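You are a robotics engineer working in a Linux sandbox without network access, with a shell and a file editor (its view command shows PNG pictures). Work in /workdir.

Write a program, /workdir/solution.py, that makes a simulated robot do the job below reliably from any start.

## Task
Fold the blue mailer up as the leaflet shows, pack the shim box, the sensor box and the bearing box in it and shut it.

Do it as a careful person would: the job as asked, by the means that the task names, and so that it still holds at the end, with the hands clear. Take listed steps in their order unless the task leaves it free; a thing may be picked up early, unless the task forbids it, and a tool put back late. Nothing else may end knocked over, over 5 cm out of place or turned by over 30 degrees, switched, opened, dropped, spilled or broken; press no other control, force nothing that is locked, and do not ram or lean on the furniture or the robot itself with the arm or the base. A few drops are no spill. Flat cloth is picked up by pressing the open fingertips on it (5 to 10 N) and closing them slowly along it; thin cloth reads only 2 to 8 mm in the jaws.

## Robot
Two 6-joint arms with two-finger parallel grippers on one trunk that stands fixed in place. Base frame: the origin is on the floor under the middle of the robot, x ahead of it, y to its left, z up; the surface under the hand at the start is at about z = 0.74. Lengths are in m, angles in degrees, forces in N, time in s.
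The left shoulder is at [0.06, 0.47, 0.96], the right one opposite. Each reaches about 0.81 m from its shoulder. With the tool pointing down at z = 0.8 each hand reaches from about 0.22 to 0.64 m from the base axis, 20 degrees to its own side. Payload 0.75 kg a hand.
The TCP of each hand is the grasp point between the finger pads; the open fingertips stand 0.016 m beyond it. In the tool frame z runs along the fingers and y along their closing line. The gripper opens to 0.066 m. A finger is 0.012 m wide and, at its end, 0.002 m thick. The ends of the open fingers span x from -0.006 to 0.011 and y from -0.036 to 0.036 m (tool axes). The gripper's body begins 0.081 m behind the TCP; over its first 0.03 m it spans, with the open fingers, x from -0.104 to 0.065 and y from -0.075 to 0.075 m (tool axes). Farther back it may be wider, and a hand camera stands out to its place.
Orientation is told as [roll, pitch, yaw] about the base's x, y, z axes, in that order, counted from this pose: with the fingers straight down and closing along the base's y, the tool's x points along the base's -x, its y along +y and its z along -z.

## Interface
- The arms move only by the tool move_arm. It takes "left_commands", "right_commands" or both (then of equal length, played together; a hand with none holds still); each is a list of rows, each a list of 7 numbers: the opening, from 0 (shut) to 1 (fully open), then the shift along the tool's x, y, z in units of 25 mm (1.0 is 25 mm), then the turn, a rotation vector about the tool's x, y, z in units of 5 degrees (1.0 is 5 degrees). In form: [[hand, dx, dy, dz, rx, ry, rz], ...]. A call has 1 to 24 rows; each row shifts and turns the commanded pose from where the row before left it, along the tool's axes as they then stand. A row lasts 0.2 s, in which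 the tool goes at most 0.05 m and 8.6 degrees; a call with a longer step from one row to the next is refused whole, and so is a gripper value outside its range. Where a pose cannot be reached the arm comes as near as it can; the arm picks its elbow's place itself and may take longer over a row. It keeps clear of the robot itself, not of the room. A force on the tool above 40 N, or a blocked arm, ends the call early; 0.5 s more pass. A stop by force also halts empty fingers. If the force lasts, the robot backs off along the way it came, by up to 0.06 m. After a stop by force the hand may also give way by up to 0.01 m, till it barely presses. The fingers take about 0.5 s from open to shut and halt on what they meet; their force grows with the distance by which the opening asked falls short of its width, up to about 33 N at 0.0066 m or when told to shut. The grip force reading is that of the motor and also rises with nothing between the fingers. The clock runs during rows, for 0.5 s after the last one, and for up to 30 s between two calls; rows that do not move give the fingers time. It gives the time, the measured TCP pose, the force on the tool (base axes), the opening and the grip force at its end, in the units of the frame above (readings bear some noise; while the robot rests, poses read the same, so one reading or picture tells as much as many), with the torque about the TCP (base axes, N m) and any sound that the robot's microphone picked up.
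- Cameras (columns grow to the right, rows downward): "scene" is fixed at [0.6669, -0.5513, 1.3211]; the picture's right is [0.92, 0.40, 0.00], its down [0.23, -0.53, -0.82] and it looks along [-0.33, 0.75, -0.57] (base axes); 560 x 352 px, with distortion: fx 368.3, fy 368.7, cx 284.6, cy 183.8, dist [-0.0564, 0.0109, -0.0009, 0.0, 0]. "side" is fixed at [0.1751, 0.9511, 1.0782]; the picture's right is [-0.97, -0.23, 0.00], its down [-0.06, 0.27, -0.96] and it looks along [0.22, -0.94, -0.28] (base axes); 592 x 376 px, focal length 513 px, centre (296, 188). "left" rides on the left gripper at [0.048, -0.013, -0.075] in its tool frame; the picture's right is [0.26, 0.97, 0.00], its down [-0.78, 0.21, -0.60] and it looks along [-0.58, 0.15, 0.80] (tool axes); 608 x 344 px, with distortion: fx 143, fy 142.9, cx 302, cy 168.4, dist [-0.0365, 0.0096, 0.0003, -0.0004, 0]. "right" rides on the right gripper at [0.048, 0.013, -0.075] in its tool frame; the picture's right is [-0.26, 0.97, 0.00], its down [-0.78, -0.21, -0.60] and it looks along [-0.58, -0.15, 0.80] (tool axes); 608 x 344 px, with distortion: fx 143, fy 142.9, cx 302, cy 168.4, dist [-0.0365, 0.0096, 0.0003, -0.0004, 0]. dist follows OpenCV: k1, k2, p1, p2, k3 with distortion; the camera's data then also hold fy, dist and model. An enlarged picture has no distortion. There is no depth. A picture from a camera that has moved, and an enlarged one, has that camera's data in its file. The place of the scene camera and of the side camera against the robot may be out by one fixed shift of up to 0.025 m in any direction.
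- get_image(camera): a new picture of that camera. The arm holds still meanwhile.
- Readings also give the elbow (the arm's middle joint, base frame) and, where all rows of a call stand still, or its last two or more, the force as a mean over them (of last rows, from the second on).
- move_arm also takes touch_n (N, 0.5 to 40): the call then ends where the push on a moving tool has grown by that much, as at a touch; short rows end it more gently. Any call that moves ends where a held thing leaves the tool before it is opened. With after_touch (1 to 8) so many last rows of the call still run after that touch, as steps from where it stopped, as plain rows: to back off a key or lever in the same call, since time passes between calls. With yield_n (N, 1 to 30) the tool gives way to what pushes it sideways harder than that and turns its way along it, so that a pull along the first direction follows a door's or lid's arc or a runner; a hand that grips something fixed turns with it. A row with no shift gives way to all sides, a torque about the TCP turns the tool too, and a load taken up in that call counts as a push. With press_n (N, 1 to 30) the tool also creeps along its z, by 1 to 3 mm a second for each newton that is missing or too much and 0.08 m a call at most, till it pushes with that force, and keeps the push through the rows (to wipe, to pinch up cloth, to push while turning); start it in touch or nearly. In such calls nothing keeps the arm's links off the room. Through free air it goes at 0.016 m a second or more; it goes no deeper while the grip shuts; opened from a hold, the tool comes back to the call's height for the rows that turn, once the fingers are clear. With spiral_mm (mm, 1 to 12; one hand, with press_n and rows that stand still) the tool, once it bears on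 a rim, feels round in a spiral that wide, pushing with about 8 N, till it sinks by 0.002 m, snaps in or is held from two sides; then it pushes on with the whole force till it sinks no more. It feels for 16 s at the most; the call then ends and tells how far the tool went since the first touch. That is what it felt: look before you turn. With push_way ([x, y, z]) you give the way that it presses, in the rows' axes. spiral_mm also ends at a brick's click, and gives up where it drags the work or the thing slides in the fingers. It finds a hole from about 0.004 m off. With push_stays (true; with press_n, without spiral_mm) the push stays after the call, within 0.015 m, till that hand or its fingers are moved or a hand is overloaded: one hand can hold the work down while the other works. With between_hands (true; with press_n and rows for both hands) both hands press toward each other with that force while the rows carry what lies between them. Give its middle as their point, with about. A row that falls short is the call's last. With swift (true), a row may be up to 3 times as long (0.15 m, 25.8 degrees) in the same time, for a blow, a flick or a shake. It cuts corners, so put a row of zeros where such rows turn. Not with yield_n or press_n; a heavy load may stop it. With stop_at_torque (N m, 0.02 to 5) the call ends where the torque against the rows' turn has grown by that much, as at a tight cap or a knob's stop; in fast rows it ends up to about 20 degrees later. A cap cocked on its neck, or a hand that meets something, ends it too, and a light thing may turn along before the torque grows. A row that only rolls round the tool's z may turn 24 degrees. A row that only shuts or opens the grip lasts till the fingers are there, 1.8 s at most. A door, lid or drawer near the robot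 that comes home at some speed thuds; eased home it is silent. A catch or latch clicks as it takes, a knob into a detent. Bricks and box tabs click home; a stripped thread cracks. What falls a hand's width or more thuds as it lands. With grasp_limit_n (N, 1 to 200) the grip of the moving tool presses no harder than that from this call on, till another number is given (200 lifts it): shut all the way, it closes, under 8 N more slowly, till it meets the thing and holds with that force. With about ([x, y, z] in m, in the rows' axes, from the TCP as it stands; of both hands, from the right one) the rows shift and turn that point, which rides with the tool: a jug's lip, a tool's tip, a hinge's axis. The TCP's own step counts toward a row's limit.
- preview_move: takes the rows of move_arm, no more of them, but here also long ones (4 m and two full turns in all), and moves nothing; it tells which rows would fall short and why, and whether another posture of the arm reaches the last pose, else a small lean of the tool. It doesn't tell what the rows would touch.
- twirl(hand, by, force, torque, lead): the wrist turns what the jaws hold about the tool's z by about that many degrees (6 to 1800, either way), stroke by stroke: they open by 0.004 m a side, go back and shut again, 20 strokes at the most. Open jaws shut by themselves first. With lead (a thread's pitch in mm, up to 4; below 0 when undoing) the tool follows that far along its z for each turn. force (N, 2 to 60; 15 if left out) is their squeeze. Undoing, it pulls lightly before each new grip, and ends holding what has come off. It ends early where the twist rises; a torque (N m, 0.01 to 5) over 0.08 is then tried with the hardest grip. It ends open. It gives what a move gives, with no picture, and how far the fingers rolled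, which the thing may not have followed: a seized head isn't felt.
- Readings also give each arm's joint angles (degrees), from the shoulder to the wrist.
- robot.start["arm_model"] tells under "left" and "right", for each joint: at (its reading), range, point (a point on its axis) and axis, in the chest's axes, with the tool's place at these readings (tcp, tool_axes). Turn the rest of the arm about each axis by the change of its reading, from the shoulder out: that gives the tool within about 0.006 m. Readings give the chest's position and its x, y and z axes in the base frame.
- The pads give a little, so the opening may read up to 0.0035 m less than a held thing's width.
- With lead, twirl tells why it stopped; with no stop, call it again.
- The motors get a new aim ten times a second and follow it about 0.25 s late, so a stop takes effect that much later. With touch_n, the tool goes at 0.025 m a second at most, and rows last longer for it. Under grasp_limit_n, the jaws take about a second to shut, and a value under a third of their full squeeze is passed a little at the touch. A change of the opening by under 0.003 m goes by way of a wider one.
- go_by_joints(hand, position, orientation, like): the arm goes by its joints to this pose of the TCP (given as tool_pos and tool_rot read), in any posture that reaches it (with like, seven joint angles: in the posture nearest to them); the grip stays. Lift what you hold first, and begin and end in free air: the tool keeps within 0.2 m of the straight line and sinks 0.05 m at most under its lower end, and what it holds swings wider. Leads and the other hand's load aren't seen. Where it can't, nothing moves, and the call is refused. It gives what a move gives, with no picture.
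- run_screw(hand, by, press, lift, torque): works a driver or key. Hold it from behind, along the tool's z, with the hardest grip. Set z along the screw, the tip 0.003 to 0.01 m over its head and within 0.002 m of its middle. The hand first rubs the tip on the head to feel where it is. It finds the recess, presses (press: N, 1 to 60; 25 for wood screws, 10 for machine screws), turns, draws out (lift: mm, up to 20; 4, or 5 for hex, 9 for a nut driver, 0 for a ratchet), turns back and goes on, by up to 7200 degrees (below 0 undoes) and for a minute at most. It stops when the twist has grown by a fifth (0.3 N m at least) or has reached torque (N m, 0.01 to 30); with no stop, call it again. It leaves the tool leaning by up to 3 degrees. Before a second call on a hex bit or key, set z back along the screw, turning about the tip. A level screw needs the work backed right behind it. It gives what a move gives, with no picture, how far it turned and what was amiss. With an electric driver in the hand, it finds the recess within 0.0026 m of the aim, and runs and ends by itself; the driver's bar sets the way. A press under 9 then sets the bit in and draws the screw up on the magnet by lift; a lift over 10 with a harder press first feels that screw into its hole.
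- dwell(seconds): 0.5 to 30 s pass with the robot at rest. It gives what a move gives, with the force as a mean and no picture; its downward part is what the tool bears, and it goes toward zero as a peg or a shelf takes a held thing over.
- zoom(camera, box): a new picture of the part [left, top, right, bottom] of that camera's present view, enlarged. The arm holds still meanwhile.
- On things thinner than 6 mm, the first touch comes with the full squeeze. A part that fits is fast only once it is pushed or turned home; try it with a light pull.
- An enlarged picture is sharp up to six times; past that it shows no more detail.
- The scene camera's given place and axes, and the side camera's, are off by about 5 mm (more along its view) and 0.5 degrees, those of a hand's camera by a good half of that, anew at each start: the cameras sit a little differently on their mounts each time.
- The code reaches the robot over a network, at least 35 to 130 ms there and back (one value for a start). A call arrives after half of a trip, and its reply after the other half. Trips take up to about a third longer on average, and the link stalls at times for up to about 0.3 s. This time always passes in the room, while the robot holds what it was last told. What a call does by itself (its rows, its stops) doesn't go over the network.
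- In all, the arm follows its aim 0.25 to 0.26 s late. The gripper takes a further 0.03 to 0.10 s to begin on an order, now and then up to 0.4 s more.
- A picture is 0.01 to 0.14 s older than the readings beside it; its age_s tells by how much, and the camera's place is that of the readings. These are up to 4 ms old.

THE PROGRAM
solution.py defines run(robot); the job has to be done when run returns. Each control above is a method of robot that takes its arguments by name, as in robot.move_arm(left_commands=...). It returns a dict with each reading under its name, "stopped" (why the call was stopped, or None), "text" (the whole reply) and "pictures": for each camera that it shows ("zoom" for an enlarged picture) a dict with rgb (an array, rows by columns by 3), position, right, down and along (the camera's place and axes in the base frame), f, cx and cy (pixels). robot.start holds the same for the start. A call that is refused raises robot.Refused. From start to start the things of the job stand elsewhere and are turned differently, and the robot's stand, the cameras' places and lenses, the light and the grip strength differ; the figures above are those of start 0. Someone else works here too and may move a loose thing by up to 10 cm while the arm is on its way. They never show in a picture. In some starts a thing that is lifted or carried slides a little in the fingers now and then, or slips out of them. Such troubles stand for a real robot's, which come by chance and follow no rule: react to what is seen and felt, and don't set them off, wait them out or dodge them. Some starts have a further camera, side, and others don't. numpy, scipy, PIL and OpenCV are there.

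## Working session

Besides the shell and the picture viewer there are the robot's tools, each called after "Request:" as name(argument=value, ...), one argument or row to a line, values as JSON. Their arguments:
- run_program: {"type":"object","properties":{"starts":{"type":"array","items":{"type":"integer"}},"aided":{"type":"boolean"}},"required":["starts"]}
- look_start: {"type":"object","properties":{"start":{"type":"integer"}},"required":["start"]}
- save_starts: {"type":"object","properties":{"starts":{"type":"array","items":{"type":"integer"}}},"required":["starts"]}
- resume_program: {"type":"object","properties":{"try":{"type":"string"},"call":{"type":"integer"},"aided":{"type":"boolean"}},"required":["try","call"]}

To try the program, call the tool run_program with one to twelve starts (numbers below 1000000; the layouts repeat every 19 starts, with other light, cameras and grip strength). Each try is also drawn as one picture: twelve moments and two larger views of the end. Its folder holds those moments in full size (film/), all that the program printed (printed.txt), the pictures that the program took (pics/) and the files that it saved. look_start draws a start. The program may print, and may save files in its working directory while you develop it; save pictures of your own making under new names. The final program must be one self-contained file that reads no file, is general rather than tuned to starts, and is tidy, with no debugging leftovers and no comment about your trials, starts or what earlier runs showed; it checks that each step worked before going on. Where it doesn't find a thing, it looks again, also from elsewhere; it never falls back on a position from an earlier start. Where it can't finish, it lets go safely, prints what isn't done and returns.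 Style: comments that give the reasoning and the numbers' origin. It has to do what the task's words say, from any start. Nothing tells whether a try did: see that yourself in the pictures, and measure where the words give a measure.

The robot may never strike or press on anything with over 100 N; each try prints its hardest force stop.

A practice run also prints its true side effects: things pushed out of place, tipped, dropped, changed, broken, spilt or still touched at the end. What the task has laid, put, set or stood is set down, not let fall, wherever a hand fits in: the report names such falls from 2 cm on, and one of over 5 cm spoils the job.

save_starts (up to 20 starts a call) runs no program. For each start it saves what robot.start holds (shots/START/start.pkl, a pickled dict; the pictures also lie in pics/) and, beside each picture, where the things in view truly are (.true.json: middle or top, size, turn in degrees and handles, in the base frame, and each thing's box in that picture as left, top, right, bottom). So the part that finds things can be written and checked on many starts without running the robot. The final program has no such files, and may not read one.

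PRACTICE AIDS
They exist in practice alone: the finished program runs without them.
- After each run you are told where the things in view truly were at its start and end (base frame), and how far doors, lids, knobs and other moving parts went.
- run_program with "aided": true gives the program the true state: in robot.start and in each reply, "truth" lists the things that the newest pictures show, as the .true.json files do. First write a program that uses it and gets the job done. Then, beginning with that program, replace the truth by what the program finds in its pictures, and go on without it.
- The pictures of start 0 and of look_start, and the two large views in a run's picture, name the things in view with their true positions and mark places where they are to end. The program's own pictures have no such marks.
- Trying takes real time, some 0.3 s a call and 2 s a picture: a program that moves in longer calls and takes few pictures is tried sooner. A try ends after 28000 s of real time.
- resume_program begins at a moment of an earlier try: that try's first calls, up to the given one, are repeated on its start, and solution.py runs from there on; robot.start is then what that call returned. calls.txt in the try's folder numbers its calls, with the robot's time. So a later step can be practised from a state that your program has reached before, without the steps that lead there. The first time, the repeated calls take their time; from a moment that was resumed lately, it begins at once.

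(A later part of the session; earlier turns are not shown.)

View /workdir/v/a.png

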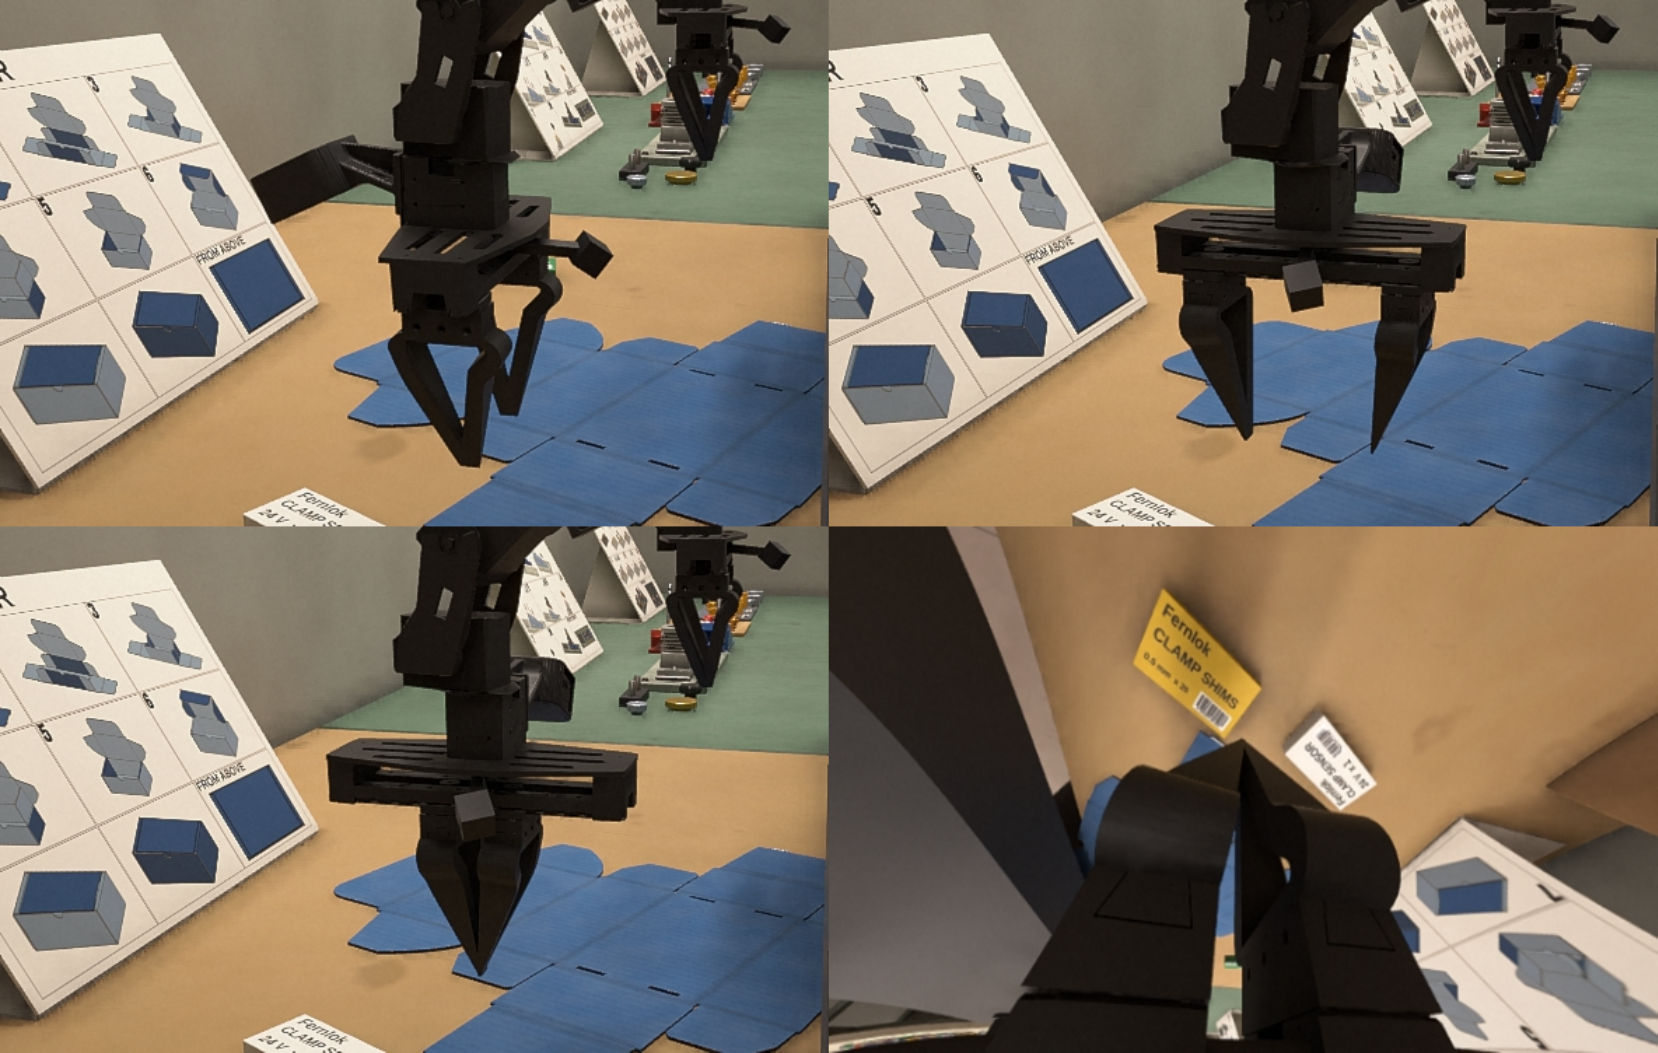

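```bash
cd /workdir; python3 -c "import mujoco; print(mujoco.__version__)"; python3 -c "import numba" ; which gcc g++ cc; python3 - <<'EOF'
import pickle,json,glob,numpy as np
from collections import defaultdict
# pivots, centres and handles of all panels in the blank's frame, averaged over layouts
acc=defaultdict(lambda: defaultdict(list))
for s in range(19):
    th={}
    for f in glob.glob(f'shots/{s}/pics/*.true.json'):
        for t in json.load(open(f))['things']: th[t['name']]=t
    m=th['blue mailer']; c=np.array(m['centre'][:2])
    # refine yaw by left/right symmetric parts
    best=None
    a=np.radians(m['yaw']+90)
    ps=[(t['name'],np.array(t['centre'][:2])-c) for t in th.values() if t['name'].endswith('inner wall') or t['name'].endswith('wall top')]
    if ps:
        d=sum(p*(1 if 'left' in n else -1) for n,p in ps); a=np.arctan2(d[1],d[0])-np.pi/2
    R=np.array([[np.cos(a),np.sin(a)],[-np.sin(a),np.cos(a)]])
    for n,t in th.items():
        if 'pivot' in t:
            acc[n]['c'].append(R@(np.array(t['centre'][:2])-c)); acc[n]['p'].append(R@(np.array(t['pivot'][:2])-c))
            if 'handles' in t: acc[n]['h'].append(R@(np.array(t['handles'][0][:2])-c))
for n in sorted(acc):
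    print(n,len(acc[n]['c']),{k:(np.mean(v,0)*1000).round(1).tolist() for k,v in acc[n].items()})
EOF
python3 - <<'EOF'
import pickle,numpy as np
np.set_printoptions(precision=4,suppress=True,linewidth=150)
from scipy.spatial.transform import Rotation as Ro
for s in (0,5):
  st=pickle.load(open(f'/workdir/shots/{s}/start.pkl','rb'))
  for h in ('left','right'):
    m=st['arm_model'][h]
    P=np.array(m['point']);A=np.array(m['axis']);q=np.radians(m['at']);t=np.array(m['tcp']);T=np.array(m['tool_axes']).T
    for j in range(6,-1,-1):
        pass
    # undo joints from the shoulder outward
    for j in range(7):
        if j==2: continue
        R=Ro.from_rotvec(-q[j]*A[j]/np.linalg.norm(A[j])).as_matrix(); p=P[j].copy()
        P[j+1:]=(P[j+1:]-p)@R.T+p; A[j+1:]=A[j+1:]@R.T; t=R@(t-p)+p; T=R@T
    print(h);print(np.hstack([P,A]));print(t);print(T)
EOF
```

```text
3.10.0
blue mailer back wall 16 {'c': [93.0, 0.1], 'p': [56.5, 0.0]}
blue mailer front wall 12 {'c': [-92.8, 0.1], 'p': [-56.5, 0.2]}
blue mailer left back ear 12 {'c': [91.6, 115.4], 'p': [93.8, 90.0], 'h': [87.8, 134.6]}
blue mailer left front ear 3 {'c': [-91.8, 115.0], 'p': [-93.7, 89.9], 'h': [-87.4, 134.5]}
blue mailer left inner wall 15 {'c': [0.0, 209.2], 'p': [0.0, 173.2], 'h': [-0.0, 237.4]}
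blue mailer left lid wing 6 {'c': [184.2, 109.2], 'p': [183.1, 82.4], 'h': [194.6, 138.3]}
blue mailer left outer wall 10 {'c': [0.1, 130.1], 'p': [0.2, 93.3]}
blue mailer left wall top 15 {'c': [-0.1, 170.0], 'p': [0.1, 166.3]}
blue mailer lid 12 {'c': [184.5, 0.3], 'p': [129.5, 0.2]}
blue mailer right back ear 19 {'c': [91.6, -115.1], 'p': [93.8, -89.9], 'h': [87.9, -134.4]}
blue mailer right front ear 16 {'c': [-91.6, -115.0], 'p': [-93.7, -89.8], 'h': [-87.6, -134.4]}
blue mailer right inner wall 18 {'c': [-0.1, -208.9], 'p': [0.1, -173.0], 'h': [-0.0, -237.3]}
blue mailer right lid wing 13 {'c': [184.0, -109.0], 'p': [182.9, -81.9], 'h': [194.4, -137.9]}
blue mailer right outer wall 19 {'c': [0.1, -129.9], 'p': [0.1, -93.2]}
blue mailer right wall top 19 {'c': [0.0, -169.8], 'p': [-0.0, -166.1]}
blue mailer tuck flap 4 {'c': [272.4, -0.0], 'p': [239.3, -0.0], 'h': [297.5, 0.2]}
left
[[ 0.06    0.47   -0.048   0.      0.     -1.    ]
 [ 0.06    0.47    0.     -0.0001  1.      0.    ]
 [ 0.06    0.47    0.      0.      0.      0.    ]
 [ 0.1196  0.47    0.3    -0.0001  1.      0.    ]
 [ 0.1195  0.4701  0.5     0.      0.0001 -1.    ]
 [ 0.1195  0.4699  0.5999 -0.      1.     -0.    ]
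 [ 0.1194  0.47    0.7047  0.0001 -0.0001 -1.    ]]
[0.1193 0.47   0.7997]
[[ 1.      0.0008 -0.0009]
 [-0.0007  1.      0.0001]
 [ 0.0009 -0.      1.    ]]
right
[[ 0.06   -0.47   -0.0481  0.      0.      1.    ]
 [ 0.06   -0.47    0.      0.      1.      0.    ]
 [ 0.06   -0.47    0.      0.      0.      0.    ]
 [ 0.1196 -0.47    0.3     0.      1.      0.    ]
 [ 0.1195 -0.47    0.5     0.0001  0.      1.    ]
 [ 0.1196 -0.47    0.6    -0.      1.     -0.    ]
 [ 0.1196 -0.4699  0.7047 -0.      0.0001  1.    ]]
[ 0.1195 -0.47    0.7997]
[[ 1.     -0.0008 -0.0008]
 [ 0.0008  1.      0.0001]
 [ 0.0008 -0.0001  1.    ]]
left
[[ 0.06    0.47   -0.048   0.      0.     -1.    ]
 [ 0.06    0.47   -0.      0.0001  1.      0.    ]
 [ 0.06    0.47   -0.      0.      0.      0.    ]
 [ 0.1195  0.47    0.3     0.0001  1.      0.    ]
 [ 0.1195  0.47    0.5     0.     -0.0001 -1.    ]
 [ 0.1195  0.4701  0.6     0.0002  1.     -0.0001]
 [ 0.1195  0.47    0.7049  0.0001 -0.0001 -1.    ]]
[0.1194 0.47   0.7999]
[[ 1.      0.0008 -0.0009]
 [-0.0008  1.      0.0001]
 [ 0.0008 -0.0001  1.    ]]
right
[[ 0.06   -0.47   -0.0481  0.      0.      1.    ]
 [ 0.06   -0.47    0.      0.      1.      0.    ]
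 [ 0.06   -0.47    0.      0.      0.      0.    ]
 [ 0.1196 -0.4701  0.3     0.      1.      0.    ]
 [ 0.1196 -0.47    0.5     0.      0.      1.    ]
 [ 0.1196 -0.47    0.6     0.      1.     -0.    ]
 [ 0.1196 -0.47    0.7047  0.0001 -0.0001  1.    ]]
[ 0.1195 -0.47    0.7997]
[[ 1.     -0.0008 -0.0007]
 [ 0.0008  1.     -0.0001]
 [ 0.0007  0.      1.    ]]Traceback (most recent call last):
  File "<string>", line 1, in <module>
    import numba
ModuleNotFoundError: No module named 'numba'
which: no gcc in (/usr/local/sbin:/usr/local/bin:/usr/sbin:/usr/bin:/sbin:/bin)
which: no g++ in (/usr/local/sbin:/usr/local/bin:/usr/sbin:/usr/bin:/sbin:/bin)
which: no cc in (/usr/local/sbin:/usr/local/bin:/usr/sbin:/usr/bin:/sbin:/bin)
```

```bash
cd /workdir; mkdir -p dev; cat > dev/kin.py <<'EOF'
import numpy as np
from scipy.spatial.transform import Rotation as Rot
R0=np.diag([-1.,1,-1])
SIDE={'left':1,'right':-1}
def rv(w): return Rot.from_rotvec(w).as_matrix()
def logr(R): return Rot.from_matrix(R).as_rotvec()
def rpy(a): return Rot.from_euler('xyz',a,degrees=True).as_matrix()@R0
def to_rpy(R): return Rot.from_matrix(R@R0.T).as_euler('xyz',degrees=True)
def rx(d): return rv([np.radians(d),0,0])
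def ry(d): return rv([0,np.radians(d),0])
def rz(d): return rv([0,0,np.radians(d)])
PTS=np.array([[0,0,0],[0,0,0],[.0595,0,.3],[.0595,0,.5],[.0595,0,.6],[.0595,0,.7]])
TCP0=np.array([.0595,0,.7997])
def axes(h):
    s=-SIDE[h]
    return np.array([[0,0,s],[0,1,0],[0,1,0],[0,0,s],[0,1,0],[0,0,s]],float)
def fk(h,q,full=False):
    """q: six joint angles in degrees"""
    A=axes(h); R=np.eye(3); t=np.array([.06,.47*SIDE[h],.96]); pts=[];ax=[]
    for j in range(6):
        p=R@PTS[j]+t; pts.append(p); ax.append(R@A[j])
        R=R@rv(A[j]*np.radians(q[j])); t=p-R@PTS[j]
    p=R@TCP0+t
    if full: return p,R,np.array(pts),np.array(ax)
    return p,R
def jac(h,q):
    p,R,pts,ax=fk(h,q,True)
    return np.vstack([np.cross(ax,p-pts).T,ax.T])
LIM=np.array([[-175,175],[-104,70],[2,178],[-175,175],[-105,126],[-175,175]])
def ik(h,p,R,flip=False):
    s=-SIDE[h]
    w=p-R[:,2]*.1997-np.array([.06,.47*SIDE[h],.96])
    a=np.arctan2(w[1],w[0]); r=np.hypot(w[0],w[1]); d=np.hypot(r,w[2])
    l1=np.hypot(.0595,.3); l2=.3; off=np.arctan2(.0595,.3)
    c=(d*d-l1*l1-l2*l2)/(2*l1*l2)
    if abs(c)>1: return None
    e=np.arccos(c); q2=np.arctan2(r,w[2])-np.arctan2(l2*np.sin(e),l1+l2*np.cos(e))-off; q3=e+off
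    M=(rv([0,0,a])@rv([0,q2+q3,0])).T@R
    q5=np.arccos(np.clip(M[2,2],-1,1)); q4=np.arctan2(M[1,2],M[0,2]); q6=np.arctan2(M[2,1],-M[2,0])
    if flip: q5=-q5; q4+=np.pi; q6+=np.pi
    q=np.degrees([a*s,q2,q3,q4*s,q5,q6*s])
    return (q+180)%360-180
def q6(r,h): return np.delete(np.array(r[h+'_joint angles'],float),2)
EOF
cat > dev/rig0.py <<'EOF'
import pickle, time
class Rig:
    def __init__(s,robot,cmd=None):
        s.robot=robot; s.r=robot.start; s.log=[]
        s.cmd={h:s.pose(h) for h in SIDE} if cmd is None else cmd
        s.grip={h:min(1,s.r[h+'_finger_gap']/0.066) for h in SIDE}
    def pose(s,h): return np.array(s.r[h+'_tool_pos']),rpy(s.r[h+'_tool_rot'])
    def rec(s,kind,r,**k):
        s.log.append(dict(kind=kind,r={a:b for a,b in r.items() if a!='text'},cmd=dict(s.cmd),grip=dict(s.grip),**k))
    def save(s): pickle.dump(s.log,open('log.pkl','wb'))
    def move(s,left=None,right=None,step=0.03,turn=7,**kw):
        """each way is a list of (p,R,grip); equal lengths"""
        ways={h:w for h,w in (('left',left),('right',right)) if w}
        n=len(next(iter(ways.values()))); rows={h:[] for h in ways}
        for i in range(n):
            k=1
            for h,w in ways.items():
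                p,R=s.cmd[h]
                k=max(k,int(np.ceil(np.linalg.norm(w[i][0]-p)/step-1e-6)),int(np.ceil(np.degrees(np.linalg.norm(logr(R.T@w[i][1])))/turn-1e-6)))
            for h,w in ways.items():
                p,R=s.cmd[h]; d=(np.array(w[i][0])-p)/k; a=logr(R.T@w[i][1])/k
                g=w[i][2] if len(w[i])>2 and w[i][2] is not None else s.grip[h]
                for j in range(k):
                    rows[h].append([float(g)]+list(map(float,R.T@d/.025))+list(map(float,np.degrees(a)/5)))
                    R=R@rv(a)
                s.cmd[h]=(np.array(w[i][0],float),w[i][1]); s.grip[h]=g
        m=len(rows[h])
        for i in range(0,m,24):
            s.r=s.robot.move_arm(**{h+'_commands':rows[h][i:i+24] for h in rows},**kw)
            s.rec('move',s.r,last=i+24>=m,kw=kw)
            if s.r['stopped']:
                print('STOP',s.r['stopped']); break
        return s.r
    def pic(s,cam,box=None):
        r=s.robot.get_image(camera=cam) if box is None else s.robot.zoom(camera=cam,box=[int(b) for b in box])
        s.rec('pic',r,cam=cam,state={a:b for a,b in s.r.items() if a not in('text','pictures')})
        return r['pictures'][cam if box is None else 'zoom']
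EOF
cat > dev/e1.py <<'EOF'
def run(robot):
    g=Rig(robot); rng=np.random.default_rng(1)
    m=[t for t in robot.start['truth'] if t['name']=='blue mailer'][0]
    c=np.array(m['centre'])
    park={h:(np.array([.33,.42*SIDE[h],.98]),R0,1) for h in SIDE}
    g.move([park['left']],[park['right']])
    P=g.pic('scene')
    a=np.radians(m['yaw']+90); U=np.array([np.cos(a),np.sin(a),0]); V=np.array([-np.sin(a),np.cos(a),0])
    for u,v in ((0,0),(0,-.17),(0,.17),(.2,-.07),(.2,.07),(.09,0)):
        d=c+u*U+v*V-P['position']; x=P['cx']+P['f']*(d@P['right'])/(d@P['along']); y=P['cy']+P['f']*(d@P['down'])/(d@P['along'])
        w=60 if u!=.09 else 130
        g.pic('scene',[x-w,y-w*.628,x+w,y+w*.628])
    for h in SIDE:
        for i in range(22):
            while True:
                p=np.array([rng.uniform(.25,.40),c[1]+rng.uniform(-.12,.12),rng.uniform(.79,.90)])
                t=rng.uniform(0,45); az=np.radians(-90*SIDE[h]+rng.uniform(-70,70))
                R=rv(np.radians(t)*np.array([np.sin(az),-np.cos(az),0]))@rz(-SIDE[h]*rng.uniform(-20,150))@R0
                q=ik(h,p,R)
                if q is None or (q<LIM[:,0]+8).any() or (q>LIM[:,1]-8).any() or abs(q[4])<15: continue
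                if (p-R[:,2]*.12)[0]<.26: continue
                break
            g.move(**{h:[(p,R,1)]},step=.04,turn=8)
            print(h,i,(1000*(g.pose(h)[0]-p)).round(1),np.degrees(logr(g.pose(h)[1]@R.T)).round(1),g.r[h+'_wrist_force'])
            g.pic(h)
        g.move(**{h:[park[h]]})
    g.save()
EOF
cat dev/kin.py dev/rig0.py dev/e1.py > solution.py
python3 - <<'EOF'
import sys; sys.path.insert(0,'dev')
from kin import *
import pickle
st=pickle.load(open('shots/0/start.pkl','rb'))
for h in SIDE:
    q=q6(st,h); p,R=fk(h,q); print(p,to_rpy(R),st[h+'_tool_pos'],st[h+'_tool_rot'],ik(h,p,R),q)
EOF
```

```text
[0.36045781 0.42059702 0.97266851] [ 0.22315926  0.77413727 -0.12873013] [0.3604, 0.4206, 0.9724] [0.2, 0.8, -0.1] [ 9.400e+00 -7.100e+00  1.151e+02 -1.000e-01  7.280e+01  9.300e+00] [ 9.400e+00 -7.100e+00  1.151e+02 -1.000e-01  7.280e+01  9.300e+00]
[0.28411242 0.04383716 0.94313822] [-0.87397232  0.49604744  0.30753738] [0.2842, 0.0438, 0.9428] [-0.9, 0.4, 0.3] [66.4 49.1 34.9  0.1 97.  66.1] [66.4 49.1 34.9  0.1 97.  66.1]
```

Request:
run_program(
  starts=[3,14],
  aided=true,
)

```text
start 3: the program ran to its end; ended at 109 s after 98 calls; force stops 0; side effects: none; picture: runs/004_start3/film.png
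truly, at the start (base frame, m): blue mailer middle [0.298, 0.039, 0.741], turned -104.0 degrees; shim box middle [0.271, 0.462, 0.748], turned -147.0 degrees; blue mailer inside top [0.301, 0.038, 0.743], turned -104.0 degrees; sensor box middle [0.504, 0.224, 0.748], turned -7.0 degrees; bearing box middle [0.38, -0.288, 0.748], turned 25.0 degrees; blue mailer right back ear middle [0.358, -0.095, 0.741], turned to 0.0 degrees (shut 90.0, open 0.0); blue mailer back wall middle [0.388, 0.016, 0.741], turned to -0.0 degrees (shut 90.0, open 0.0); blue mailer right outer wall middle [0.266, -0.087, 0.741], turned to -0.0 degrees (shut 90.0, open 0.0); blue mailer right wall top middle [0.256, -0.126, 0.741], turned to 0.0 degrees (shut 90.0, open 0.0); blue mailer right lid wing middle [0.449, -0.112, 0.741], turned to 0.0 degrees (shut 90.0, open 0.0); blue mailer lid middle [0.476, -0.006, 0.741], turned to -0.0 degrees (shut 90.0, open 0.0); blue mailer left inner wall middle [0.349, 0.242, 0.741], turned to 0.0 degrees (shut 90.0, open 0.0); blue mailer right inner wall middle [0.246, -0.164, 0.741], turned to 0.0 degrees (shut 90.0, open 0.0); blue mailer right front ear middle [0.18, -0.05, 0.741], turned to -0.0 degrees (shut 90.0, open 0.0); blue mailer left wall top middle [0.339, 0.204, 0.741], turned to 0.0 degrees (shut 90.0, open 0.0); blue mailer front wall middle [0.208, 0.062, 0.741], turned to -0.0 degrees (shut 90.0, open 0.0)
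truly, at the end (base frame, m): blue mailer middle [0.298, 0.039, 0.741], turned -104.0 degrees; shim box middle [0.271, 0.462, 0.748], turned -147.0 degrees; blue mailer inside top [0.301, 0.038, 0.743], turned -104.0 degrees; sensor box middle [0.504, 0.224, 0.748], turned -7.0 degrees; bearing box middle [0.38, -0.288, 0.748], turned 25.0 degrees; blue mailer left inner wall middle [0.349, 0.242, 0.741], turned to 0.0 degrees (shut 90.0, open 0.0); blue mailer left wall top middle [0.339, 0.204, 0.741], turned to 0.0 degrees (shut 90.0, open 0.0); blue mailer left outer wall middle [0.329, 0.165, 0.741], turned to -0.0 degrees (shut 90.0, open 0.0); blue mailer left front ear middle [0.237, 0.173, 0.741], turned to -0.0 degrees (shut 90.0, open 0.0); blue mailer right inner wall middle [0.246, -0.164, 0.741], turned to 0.0 degrees (shut 90.0, open 0.0); blue mailer right wall top middle [0.256, -0.126, 0.741], turned to 0.0 degrees (shut 90.0, open 0.0); blue mailer left back ear middle [0.415, 0.128, 0.741], turned to 0.0 degrees (shut 90.0, open 0.0); blue mailer right back ear middle [0.358, -0.095, 0.741], turned to 0.0 degrees (shut 90.0, open 0.0); blue mailer right lid wing middle [0.449, -0.112, 0.741], turned to 0.0 degrees (shut 90.0, open 0.0); blue mailer right outer wall middle [0.266, -0.087, 0.741], turned to -0.0 degrees (shut 90.0, open 0.0); blue mailer left lid wing middle [0.503, 0.1, 0.741], turned to 0.0 degrees (shut 90.0, open 0.0)
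truly, parts that move: blue mailer right back ear turns from 90 (shut) to 0 (open) degrees: 0 at the start, 0 to 0 on the way, 0 at the end; blue mailer back wall turns from 90 (shut) to 0 (open) degrees: -0 at the start, -0 to -0 on the way, -0 at the end; blue mailer right outer wall turns from 90 (shut) to 0 (open) degrees: -0 at the start, -0 to -0 on the way, -0 at the end; blue mailer right wall top turns from 90 (shut) to 0 (open) degrees: 0 at the start, 0 to 0 on the way, 0 at the end; blue mailer right lid wing turns from 90 (shut) to 0 (open) degrees: 0 at the start, 0 to 0 on the way, 0 at the end; blue mailer lid turns from 90 (shut) to 0 (open) degrees: -0 at the start, -0 to -0 on the way, -0 at the end; blue mailer left inner wall turns from 90 (shut) to 0 (open) degrees: 0 at the start, 0 to 0 on the way, 0 at the end; blue mailer right inner wall turns from 90 (shut) to 0 (open) degrees: 0 at the start, 0 to 0 on the way, 0 at the end
 2.2 -7.1] [ 1.3 -0.  -0.2] [5.3, -7.2, -4.5]
left 3 [ 2.   4.  -1.8] [ 0.8 -0.   0.1] [-4.6, 8.4, 0.7]
left 4 [0.1 3.1 2.6] [ 0.5 -0.2  0.1] [-6.7, 6.8, 0.8]
left 5 [ 0.7  3.6 -9.3] [ 1.2  0.2 -0.4] [4.4, -7.0, -2.7]
left 6 [  0.9   5.  -13.2] [ 1.5  0.  -0.1] [-0.5, 0.0, -2.4]
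left 7 [ 3.7  0.6 -6.7] [ 1.  -0.3  0.2] [6.1, -6.3, -4.0]
left 8 [ 1.8  3.3 -0.7] [ 0.7 -0.7  0.1] [-6.2, 5.2, 0.8]
left 9 [ 1.1  3.5 -1.2] [0.6 0.3 0.4] [-6.0, 8.0, 0.2]
left 10 [-0.9  0.4 -7.3] [ 1.1  0.5 -0.3] [6.8, -7.5, -3.5]
left 11 [-0.1  2.5 -1.4] [ 0.5 -0.   0. ] [-6.7, 12.7, 0.3]
left 12 [ -0.4   3.2 -11.4] [ 1.4  0.4 -0.5] [7.2, -7.3, -2.4]
left 13 [ 0.   3.9 -2.1] [0.7 0.2 0.2] [-5.5, 8.7, 1.7]
left 14 [ 3.2 -0.6 -8.8] [1.1 0.1 0.1] [5.4, -6.2, -4.2]
left 15 [-0.1  4.9  0.2] [ 0.5 -0.1  0.2] [-4.4, 8.1, 1.3]
left 16 [  1.3   1.6 -10.1] [ 0.9  0.3 -0.1] [8.0, -5.6, -4.5]
left 17 [ 0.8  3.4 -0.4] [ 0.7 -0.7 -0.6] [-7.0, 7.4, 2.3]
left 18 [ 0.5  1.3 -6. ] [ 1.2  0.5 -0.4] [5.8, -4.8, -4.6]
left 19 [ 2.2  3.1 -1.2] [ 0.6 -0.1  0.4] [-10.1, 8.7, 1.9]
left 20 [  0.9   4.  -10.2] [ 1.3  0.1 -0.5] [5.4, -6.5, -4.8]
left 21 [-1.8  5.  -9. ] [1.3 0.7 0.1] [-0.2, -0.6, -4.6]
right 0 [-0.4 -0.8  1.7] [-0.4 -0.4 -0. ] [-7.3, -11.0, 1.6]
right 1 [ 0.8 -2.8 -9.5] [-0.8  0.5 -0.5] [3.5, 10.9, -5.0]
right 2 [-0.9 -0.5  2.3] [-0.1 -0.1 -0.2] [-10.0, -9.3, 0.1]
right 3 [-3.  -2.2  1.9] [-0.2  0.3  0.4] [-4.9, -12.1, 1.4]
right 4 [ 1.5  0.5 -5.1] [-0.4  0.1 -0.1] [5.2, 9.6, -3.7]
right 5 [ 0.3 -2.3 -0.1] [-0.4 -0.2  0.3] [-3.8, -9.8, 1.1]
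right 6 [ 1.7  0.6 -5. ] [-0.1 -0.1  0.4] [5.7, 6.2, -3.3]
right 7 [-1.5 -1.6  2.1] [0.  0.  0.4] [-5.6, -12.5, 1.5]
right 8 [-0.2 -0.2  3.3] [ 0.1 -0.1 -0.4] [-7.7, -5.7, 2.6]
right 9 [-0.2 -0.7  2.6] [ 0.  -0.2  0.2] [-1.9, -2.2, 1.7]
right 10 [-0.3 -0.2 -9.4] [-0.4  0.1  0.1] [5.2, 11.0, -4.4]
right 11 [4.7 1.2 5.3] [ 0.6 -1.3 -0.1] [0.9, 0.3, 2.8]
right 12 [ 1.6 -1.4  1.5] [ 0.4 -0.4  0.1] [-4.9, -7.7, 1.9]
right 13 [ -1.3  -3.  -10.9] [-1.   0.5 -0.2] [0.0, 0.2, -4.8]
right 14 [ 1.2 -2.4  0.2] [ 0.1 -0.3 -0.2] [-5.2, -12.4, -1.6]
right 15 [ 0.6  0.9 -6.9] [-0.6  0.4  0. ] [6.1, 8.1, -3.8]
right 16 [ 1.8 -0.5  1.1] [ 0.1 -0.5  0.2] [-4.1, -8.1, 1.7]
right 17 [ 1.1 -4.8  2.3] [-0.2 -0.4  0.4] [-4.2, -8.8, 3.3]
right 18 [-0.5  0.4 -9.3] [-0.6 -0.2  0.4] [5.3, 9.9, -4.2]
right 19 [-2.3  1.6  1.3] [ 0.2  0.1 -0.4] [-10.1, -8.4, 0.2]
right 20 [-1.5 -0.3 -9.3] [-0.5  0.8  0.3] [7.2, 11.3, -2.5]
right 21 [-0.2 -3.3 -9.4] [-0.9  0.2  0.3] [-2.2, -1.3, -3.4]

start 14: the program ran to its end; ended at 108 s after 98 calls; force stops 0; side effects: none; picture: runs/004_start14/film.png
truly, at the start (base frame, m): blue mailer middle [0.338, 0.041, 0.741], turned -99.0 degrees; shim box middle [0.336, 0.375, 0.748], turned -79.0 degrees; blue mailer inside top [0.342, 0.04, 0.743], turned -99.0 degrees; sensor box middle [0.517, 0.32, 0.748], turned -60.0 degrees; bearing box middle [0.523, -0.359, 0.748], turned -116.0 degrees; blue mailer right outer wall middle [0.318, -0.088, 0.741], turned to -0.0 degrees (shut 90.0, open 0.0); blue mailer right wall top middle [0.312, -0.127, 0.741], turned to 0.0 degrees (shut 90.0, open 0.0); blue mailer right inner wall middle [0.306, -0.166, 0.741], turned to 0.0 degrees (shut 90.0, open 0.0); blue mailer right back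 ear middle [0.411, -0.087, 0.741], turned to 0.0 degrees (shut 90.0, open 0.0); blue mailer right front ear middle [0.23, -0.059, 0.741], turned to -0.0 degrees (shut 90.0, open 0.0); blue mailer left inner wall middle [0.37, 0.248, 0.741], turned to 0.0 degrees (shut 90.0, open 0.0); blue mailer left wall top middle [0.364, 0.209, 0.741], turned to 0.0 degrees (shut 90.0, open 0.0); blue mailer back wall middle [0.43, 0.027, 0.741], turned to -0.0 degrees (shut 90.0, open 0.0); blue mailer right lid wing middle [0.503, -0.095, 0.741], turned to 0.0 degrees (shut 90.0, open 0.0); blue mailer left outer wall middle [0.358, 0.169, 0.741], turned to -0.0 degrees (shut 90.0, open 0.0); blue mailer front wall middle [0.246, 0.055, 0.741], turned to -0.0 degrees (shut 90.0, open 0.0)
truly, at the end (base frame, m): blue mailer middle [0.338, 0.041, 0.741], turned -99.0 degrees; shim box middle [0.336, 0.375, 0.748], turned -79.0 degrees; blue mailer inside top [0.342, 0.04, 0.743], turned -99.0 degrees; sensor box middle [0.517, 0.32, 0.748], turned -60.0 degrees; bearing box middle [0.523, -0.359, 0.748], turned -116.0 degrees; blue mailer left inner wall middle [0.37, 0.248, 0.741], turned to 0.0 degrees (shut 90.0, open 0.0); blue mailer left wall top middle [0.364, 0.209, 0.741], turned to 0.0 degrees (shut 90.0, open 0.0); blue mailer right inner wall middle [0.306, -0.166, 0.741], turned to 0.0 degrees (shut 90.0, open 0.0); blue mailer left outer wall middle [0.358, 0.169, 0.741], turned to -0.0 degrees (shut 90.0, open 0.0); blue mailer left front ear middle [0.265, 0.169, 0.741], turned to -0.0 degrees (shut 90.0, open 0.0); blue mailer right wall top middle [0.312, -0.127, 0.741], turned to 0.0 degrees (shut 90.0, open 0.0); blue mailer left back ear middle [0.446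, 0.141, 0.741], turned to 0.0 degrees (shut 90.0, open 0.0); blue mailer right outer wall middle [0.318, -0.088, 0.741], turned to -0.0 degrees (shut 90.0, open 0.0); blue mailer right back ear middle [0.411, -0.087, 0.741], turned to 0.0 degrees (shut 90.0, open 0.0); blue mailer left lid wing middle [0.536, 0.121, 0.741], turned to 0.0 degrees (shut 90.0, open 0.0); blue mailer right lid wing middle [0.503, -0.095, 0.741], turned to 0.0 degrees (shut 90.0, open 0.0)
truly, parts that move: blue mailer right outer wall turns from 90 (shut) to 0 (open) degrees: -0 at the start, -0 to -0 on the way, -0 at the end; blue mailer right wall top turns from 90 (shut) to 0 (open) degrees: 0 at the start, 0 to 0 on the way, 0 at the end; blue mailer right inner wall turns from 90 (shut) to 0 (open) degrees: 0 at the start, 0 to 0 on the way, 0 at the end; blue mailer right back ear turns from 90 (shut) to 0 (open) degrees: 0 at the start, 0 to 0 on the way, 0 at the end; blue mailer right front ear turns from 90 (shut) to 0 (open) degrees: -0 at the start, -0 to -0 on the way, -0 at the end; blue mailer left inner wall turns from 90 (shut) to 0 (open) degrees: 0 at the start, 0 to 0 on the way, 0 at the end; blue mailer left wall top turns from 90 (shut) to 0 (open) degrees: 0 at the start, 0 to 0 on the way, 0 at the end; blue mailer back wall turns from 90 (shut) to 0 (open) degrees: -0 at the start, -0 to -0 on the way, -0 at the end
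.4] [ 1.   0.1 -0.3] [7.5, -6.9, -3.7]
left 3 [ 1.2  4.  -1.2] [ 0.7 -0.2  0.2] [-4.5, 9.3, 0.2]
left 4 [3.1 4.1 0.5] [ 0.2 -0.6  0.5] [-7.8, 7.0, 1.1]
left 5 [-0.6  2.1 -7.4] [ 1.1  0.2 -0.5] [4.9, -5.5, -2.5]
left 6 [  0.4   4.1 -11.9] [ 1.4 -0.1 -0.4] [-0.9, 1.2, -3.0]
left 7 [ 3.1  1.  -7.3] [ 0.9 -0.2 -0.1] [6.7, -5.8, -4.3]
left 8 [ 1.3  3.8 -0.6] [ 0.4 -0.6 -0.1] [-4.1, 5.1, 1.2]
left 9 [-0.3  2.8  0.8] [ 0.4 -0.   0.2] [-6.8, 8.4, 1.6]
left 10 [ 0.7  0.6 -7.4] [ 1.   0.5 -0.3] [7.8, -7.1, -3.2]
left 11 [-0.9  1.3 -1.3] [ 0.4 -0.2  0.1] [-6.9, 14.2, 0.1]
left 12 [ 0.7  1.6 -9.3] [ 1.3  0.4 -0.3] [8.1, -8.2, -2.5]
left 13 [-0.8  3.6 -1.5] [ 0.5 -0.1  0. ] [-6.1, 9.9, 1.5]
left 14 [ 2.6 -0.5 -7. ] [ 0.5 -0.1  0.2] [6.3, -7.1, -3.3]
left 15 [ 0.6  2.8 -0.6] [ 0.5 -0.   0.2] [-4.6, 9.9, 0.7]
left 16 [ 1.4  1.  -7. ] [1.1 0.1 0.2] [7.9, -6.1, -4.1]
left 17 [0.3 2.3 0. ] [ 0.7 -0.6 -0.8] [-8.6, 6.8, 2.3]
left 18 [ 0.2  0.8 -6.5] [ 1.   0.2 -0.4] [6.0, -5.6, -5.0]
left 19 [1.5 2.2 0.5] [0.6 0.2 0.7] [-11.0, 9.7, 1.6]
left 20 [ 1.8  3.7 -9.9] [ 1.3  0.3 -0.6] [6.2, -6.9, -5.4]
left 21 [ -2.    5.2 -12.3] [1.1 0.9 0.1] [0.1, 0.0, -5.5]
right 0 [ 1.2 -0.8  2.2] [-0.3 -0.4  0.1] [-8.0, -11.8, 1.9]
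right 1 [  0.2  -3.  -12.2] [-0.9  0.7 -0.6] [5.0, 10.9, -6.4]
right 2 [ 0.1 -1.   0.2] [-0.3 -0.2 -0.2] [-9.7, -9.9, -0.1]
right 3 [-4.  -0.2  0.9] [-0.4  0.   0.4] [-5.1, -11.6, 2.1]
right 4 [ 1.6  0.9 -8.4] [-0.7  0.2 -0.1] [6.1, 9.9, -3.8]
right 5 [-1.6 -3.1  0.7] [-0.6  0.   0.3] [-3.7, -11.4, 2.1]
right 6 [ 1.5  0.9 -6.5] [-0.4 -0.1  0.3] [5.6, 7.7, -4.5]
right 7 [-1.1 -0.3  0.5] [-0.   0.4  0.2] [-5.2, -12.4, 1.1]
right 8 [ 0.5 -0.4  2. ] [-0.1 -0.1 -0.4] [-7.5, -5.5, 2.5]
right 9 [-0.5 -0.1  2.1] [-0.  -0.  -0.1] [-10.2, -11.7, 2.8]
right 10 [  0.4   0.2 -11.6] [-0.7  0.2  0.4] [7.2, 11.7, -3.7]
right 11 [5.7 1.6 4.8] [ 0.2 -0.9 -0.2] [0.7, 0.7, 3.3]
right 12 [ 0.8 -1.3  1.5] [ 0.2 -0.3 -0.1] [-3.1, -7.9, 1.8]
right 13 [ -2.3  -4.  -11.8] [-1.1  0.8 -0.2] [0.3, 0.9, -4.9]
right 14 [ 1.5 -2.1  0.1] [-0.2 -0.4 -0.3] [-5.5, -12.3, -0.3]
right 15 [-0.1  0.2 -8.9] [-0.8  0.5  0. ] [6.4, 9.0, -3.5]
right 16 [ 0.7 -2.4  1.3] [ 0.1 -0.7  0.2] [-4.8, -6.7, 1.0]
right 17 [-0.4 -2.8  0.4] [-0.4  0.   0.5] [-3.9, -8.6, 3.2]
right 18 [ -0.7   0.5 -12.2] [-0.6  0.4  0.2] [4.8, 9.9, -4.5]
right 19 [-1.4  1.6  0.4] [ 0.1  0.3 -0.3] [-10.0, -8.0, 0.3]
right 20 [ -2.6  -0.  -11.1] [-0.9  1.   0.1] [6.7, 10.0, -2.2]
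right 21 [ 1.1 -1.8 -8.2] [-0.8  0.2  0.3] [-1.2, -2.4, -3.2]
```

```bash
cd /workdir; ls -la --time-style=full-iso runs/004_start3 runs/004_start14 | grep -v film; cat > dev/vis0.py <<'EOF'
import numpy as np, cv2
def project(P,X):
    d=np.asarray(X,float)-P['position']
    z=d@P['along']; x=(d@P['right'])/z; y=(d@P['down'])/z
    if 'dist' in P:
        k1,k2,p1,p2,k3=P['dist']; r=x*x+y*y; k=1+r*(k1+r*(k2+r*k3))
        x,y=x*k+2*p1*x*y+p2*(r+2*x*x),y*k+p1*(r+2*y*y)+2*p2*x*y
    return np.stack([P['cx']+P['f']*x,P['cy']+P.get('fy',P['f'])*y],-1),z
EOF
python3 - <<'EOF'
import sys; sys.path.insert(0,'dev')
from vis0 import *
import pickle
L=pickle.load(open('runs/004_start3/log.pkl','rb'))
ps=[e for e in L if e['kind']=='pic']
c=np.array([.2978,.039,.743]); a=np.radians(-104.2+90); U=np.array([np.cos(a),np.sin(a),0]); V=np.array([-np.sin(a),np.cos(a),0])
S=2500
uu,vv=np.meshgrid(np.arange(-.15,.33,1/S),np.arange(.27,-.27,-1/S))
X=c+uu[...,None]*U+vv[...,None]*V
out=np.zeros(uu.shape+(3,),np.uint8)
for i in (6,1,2,3,4,5):
    P=ps[i]['r']['pictures']['zoom']; px,z=project(P,X); px=px.astype(np.float32)
    im=cv2.remap(P['rgb'],px[...,0],px[...,1],cv2.INTER_CUBIC)
    m=(px[...,0]>2)&(px[...,0]<P['rgb'].shape[1]-3)&(px[...,1]>2)&(px[...,1]<P['rgb'].shape[0]-3)
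    out[m]=im[m]
cv2.imwrite('v/a.png',out[...,::-1])
ims=[e['r']['pictures'][e['cam']]['rgb'][...,::-1] for e in ps[7:]]
sel=ims[0:12:2]+ims[22:34:2]
cv2.imwrite('v/b.png',np.vstack([np.hstack(sel[i*3:i*3+3]) for i in range(4)]))
EOF
```

```text
runs/004_start14:
total 32800
drwxr-xr-x 4 agent agent     4096 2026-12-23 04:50:15.588759493 +0000 .
drwxr-xr-x 6 agent agent     4096 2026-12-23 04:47:38.924752003 +0000 ..
-rw-r--r-- 1 agent agent     1865 1970-01-01 00:00:00.000000000 +0000 calls.txt
-rw-r--r-- 1 agent agent 32132331 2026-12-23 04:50:04.484758962 +0000 log.pkl
drwxr-xr-x 2 agent agent     4096 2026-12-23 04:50:01.527638484 +0000 pics
-rw-r--r-- 1 agent agent     2637 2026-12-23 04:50:00.170083791 +0000 printed.txt
-rw-r--r-- 1 agent agent     5499 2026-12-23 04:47:38.927706064 +0000 solution.py

runs/004_start3:
total 32944
drwxr-xr-x 4 agent agent     4096 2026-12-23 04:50:14.348759433 +0000 .
drwxr-xr-x 6 agent agent     4096 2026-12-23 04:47:38.924752003 +0000 ..
-rw-r--r-- 1 agent agent     1867 1970-01-01 00:00:00.000000000 +0000 calls.txt
-rw-r--r-- 1 agent agent 32132365 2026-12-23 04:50:03.312758906 +0000 log.pkl
drwxr-xr-x 2 agent agent     4096 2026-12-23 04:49:59.708981074 +0000 pics
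-rw-r--r-- 1 agent agent     2629 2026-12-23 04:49:58.344758668 +0000 printed.txt
-rw-r--r-- 1 agent agent     5499 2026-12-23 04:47:38.200708880 +0000 solution.py
```

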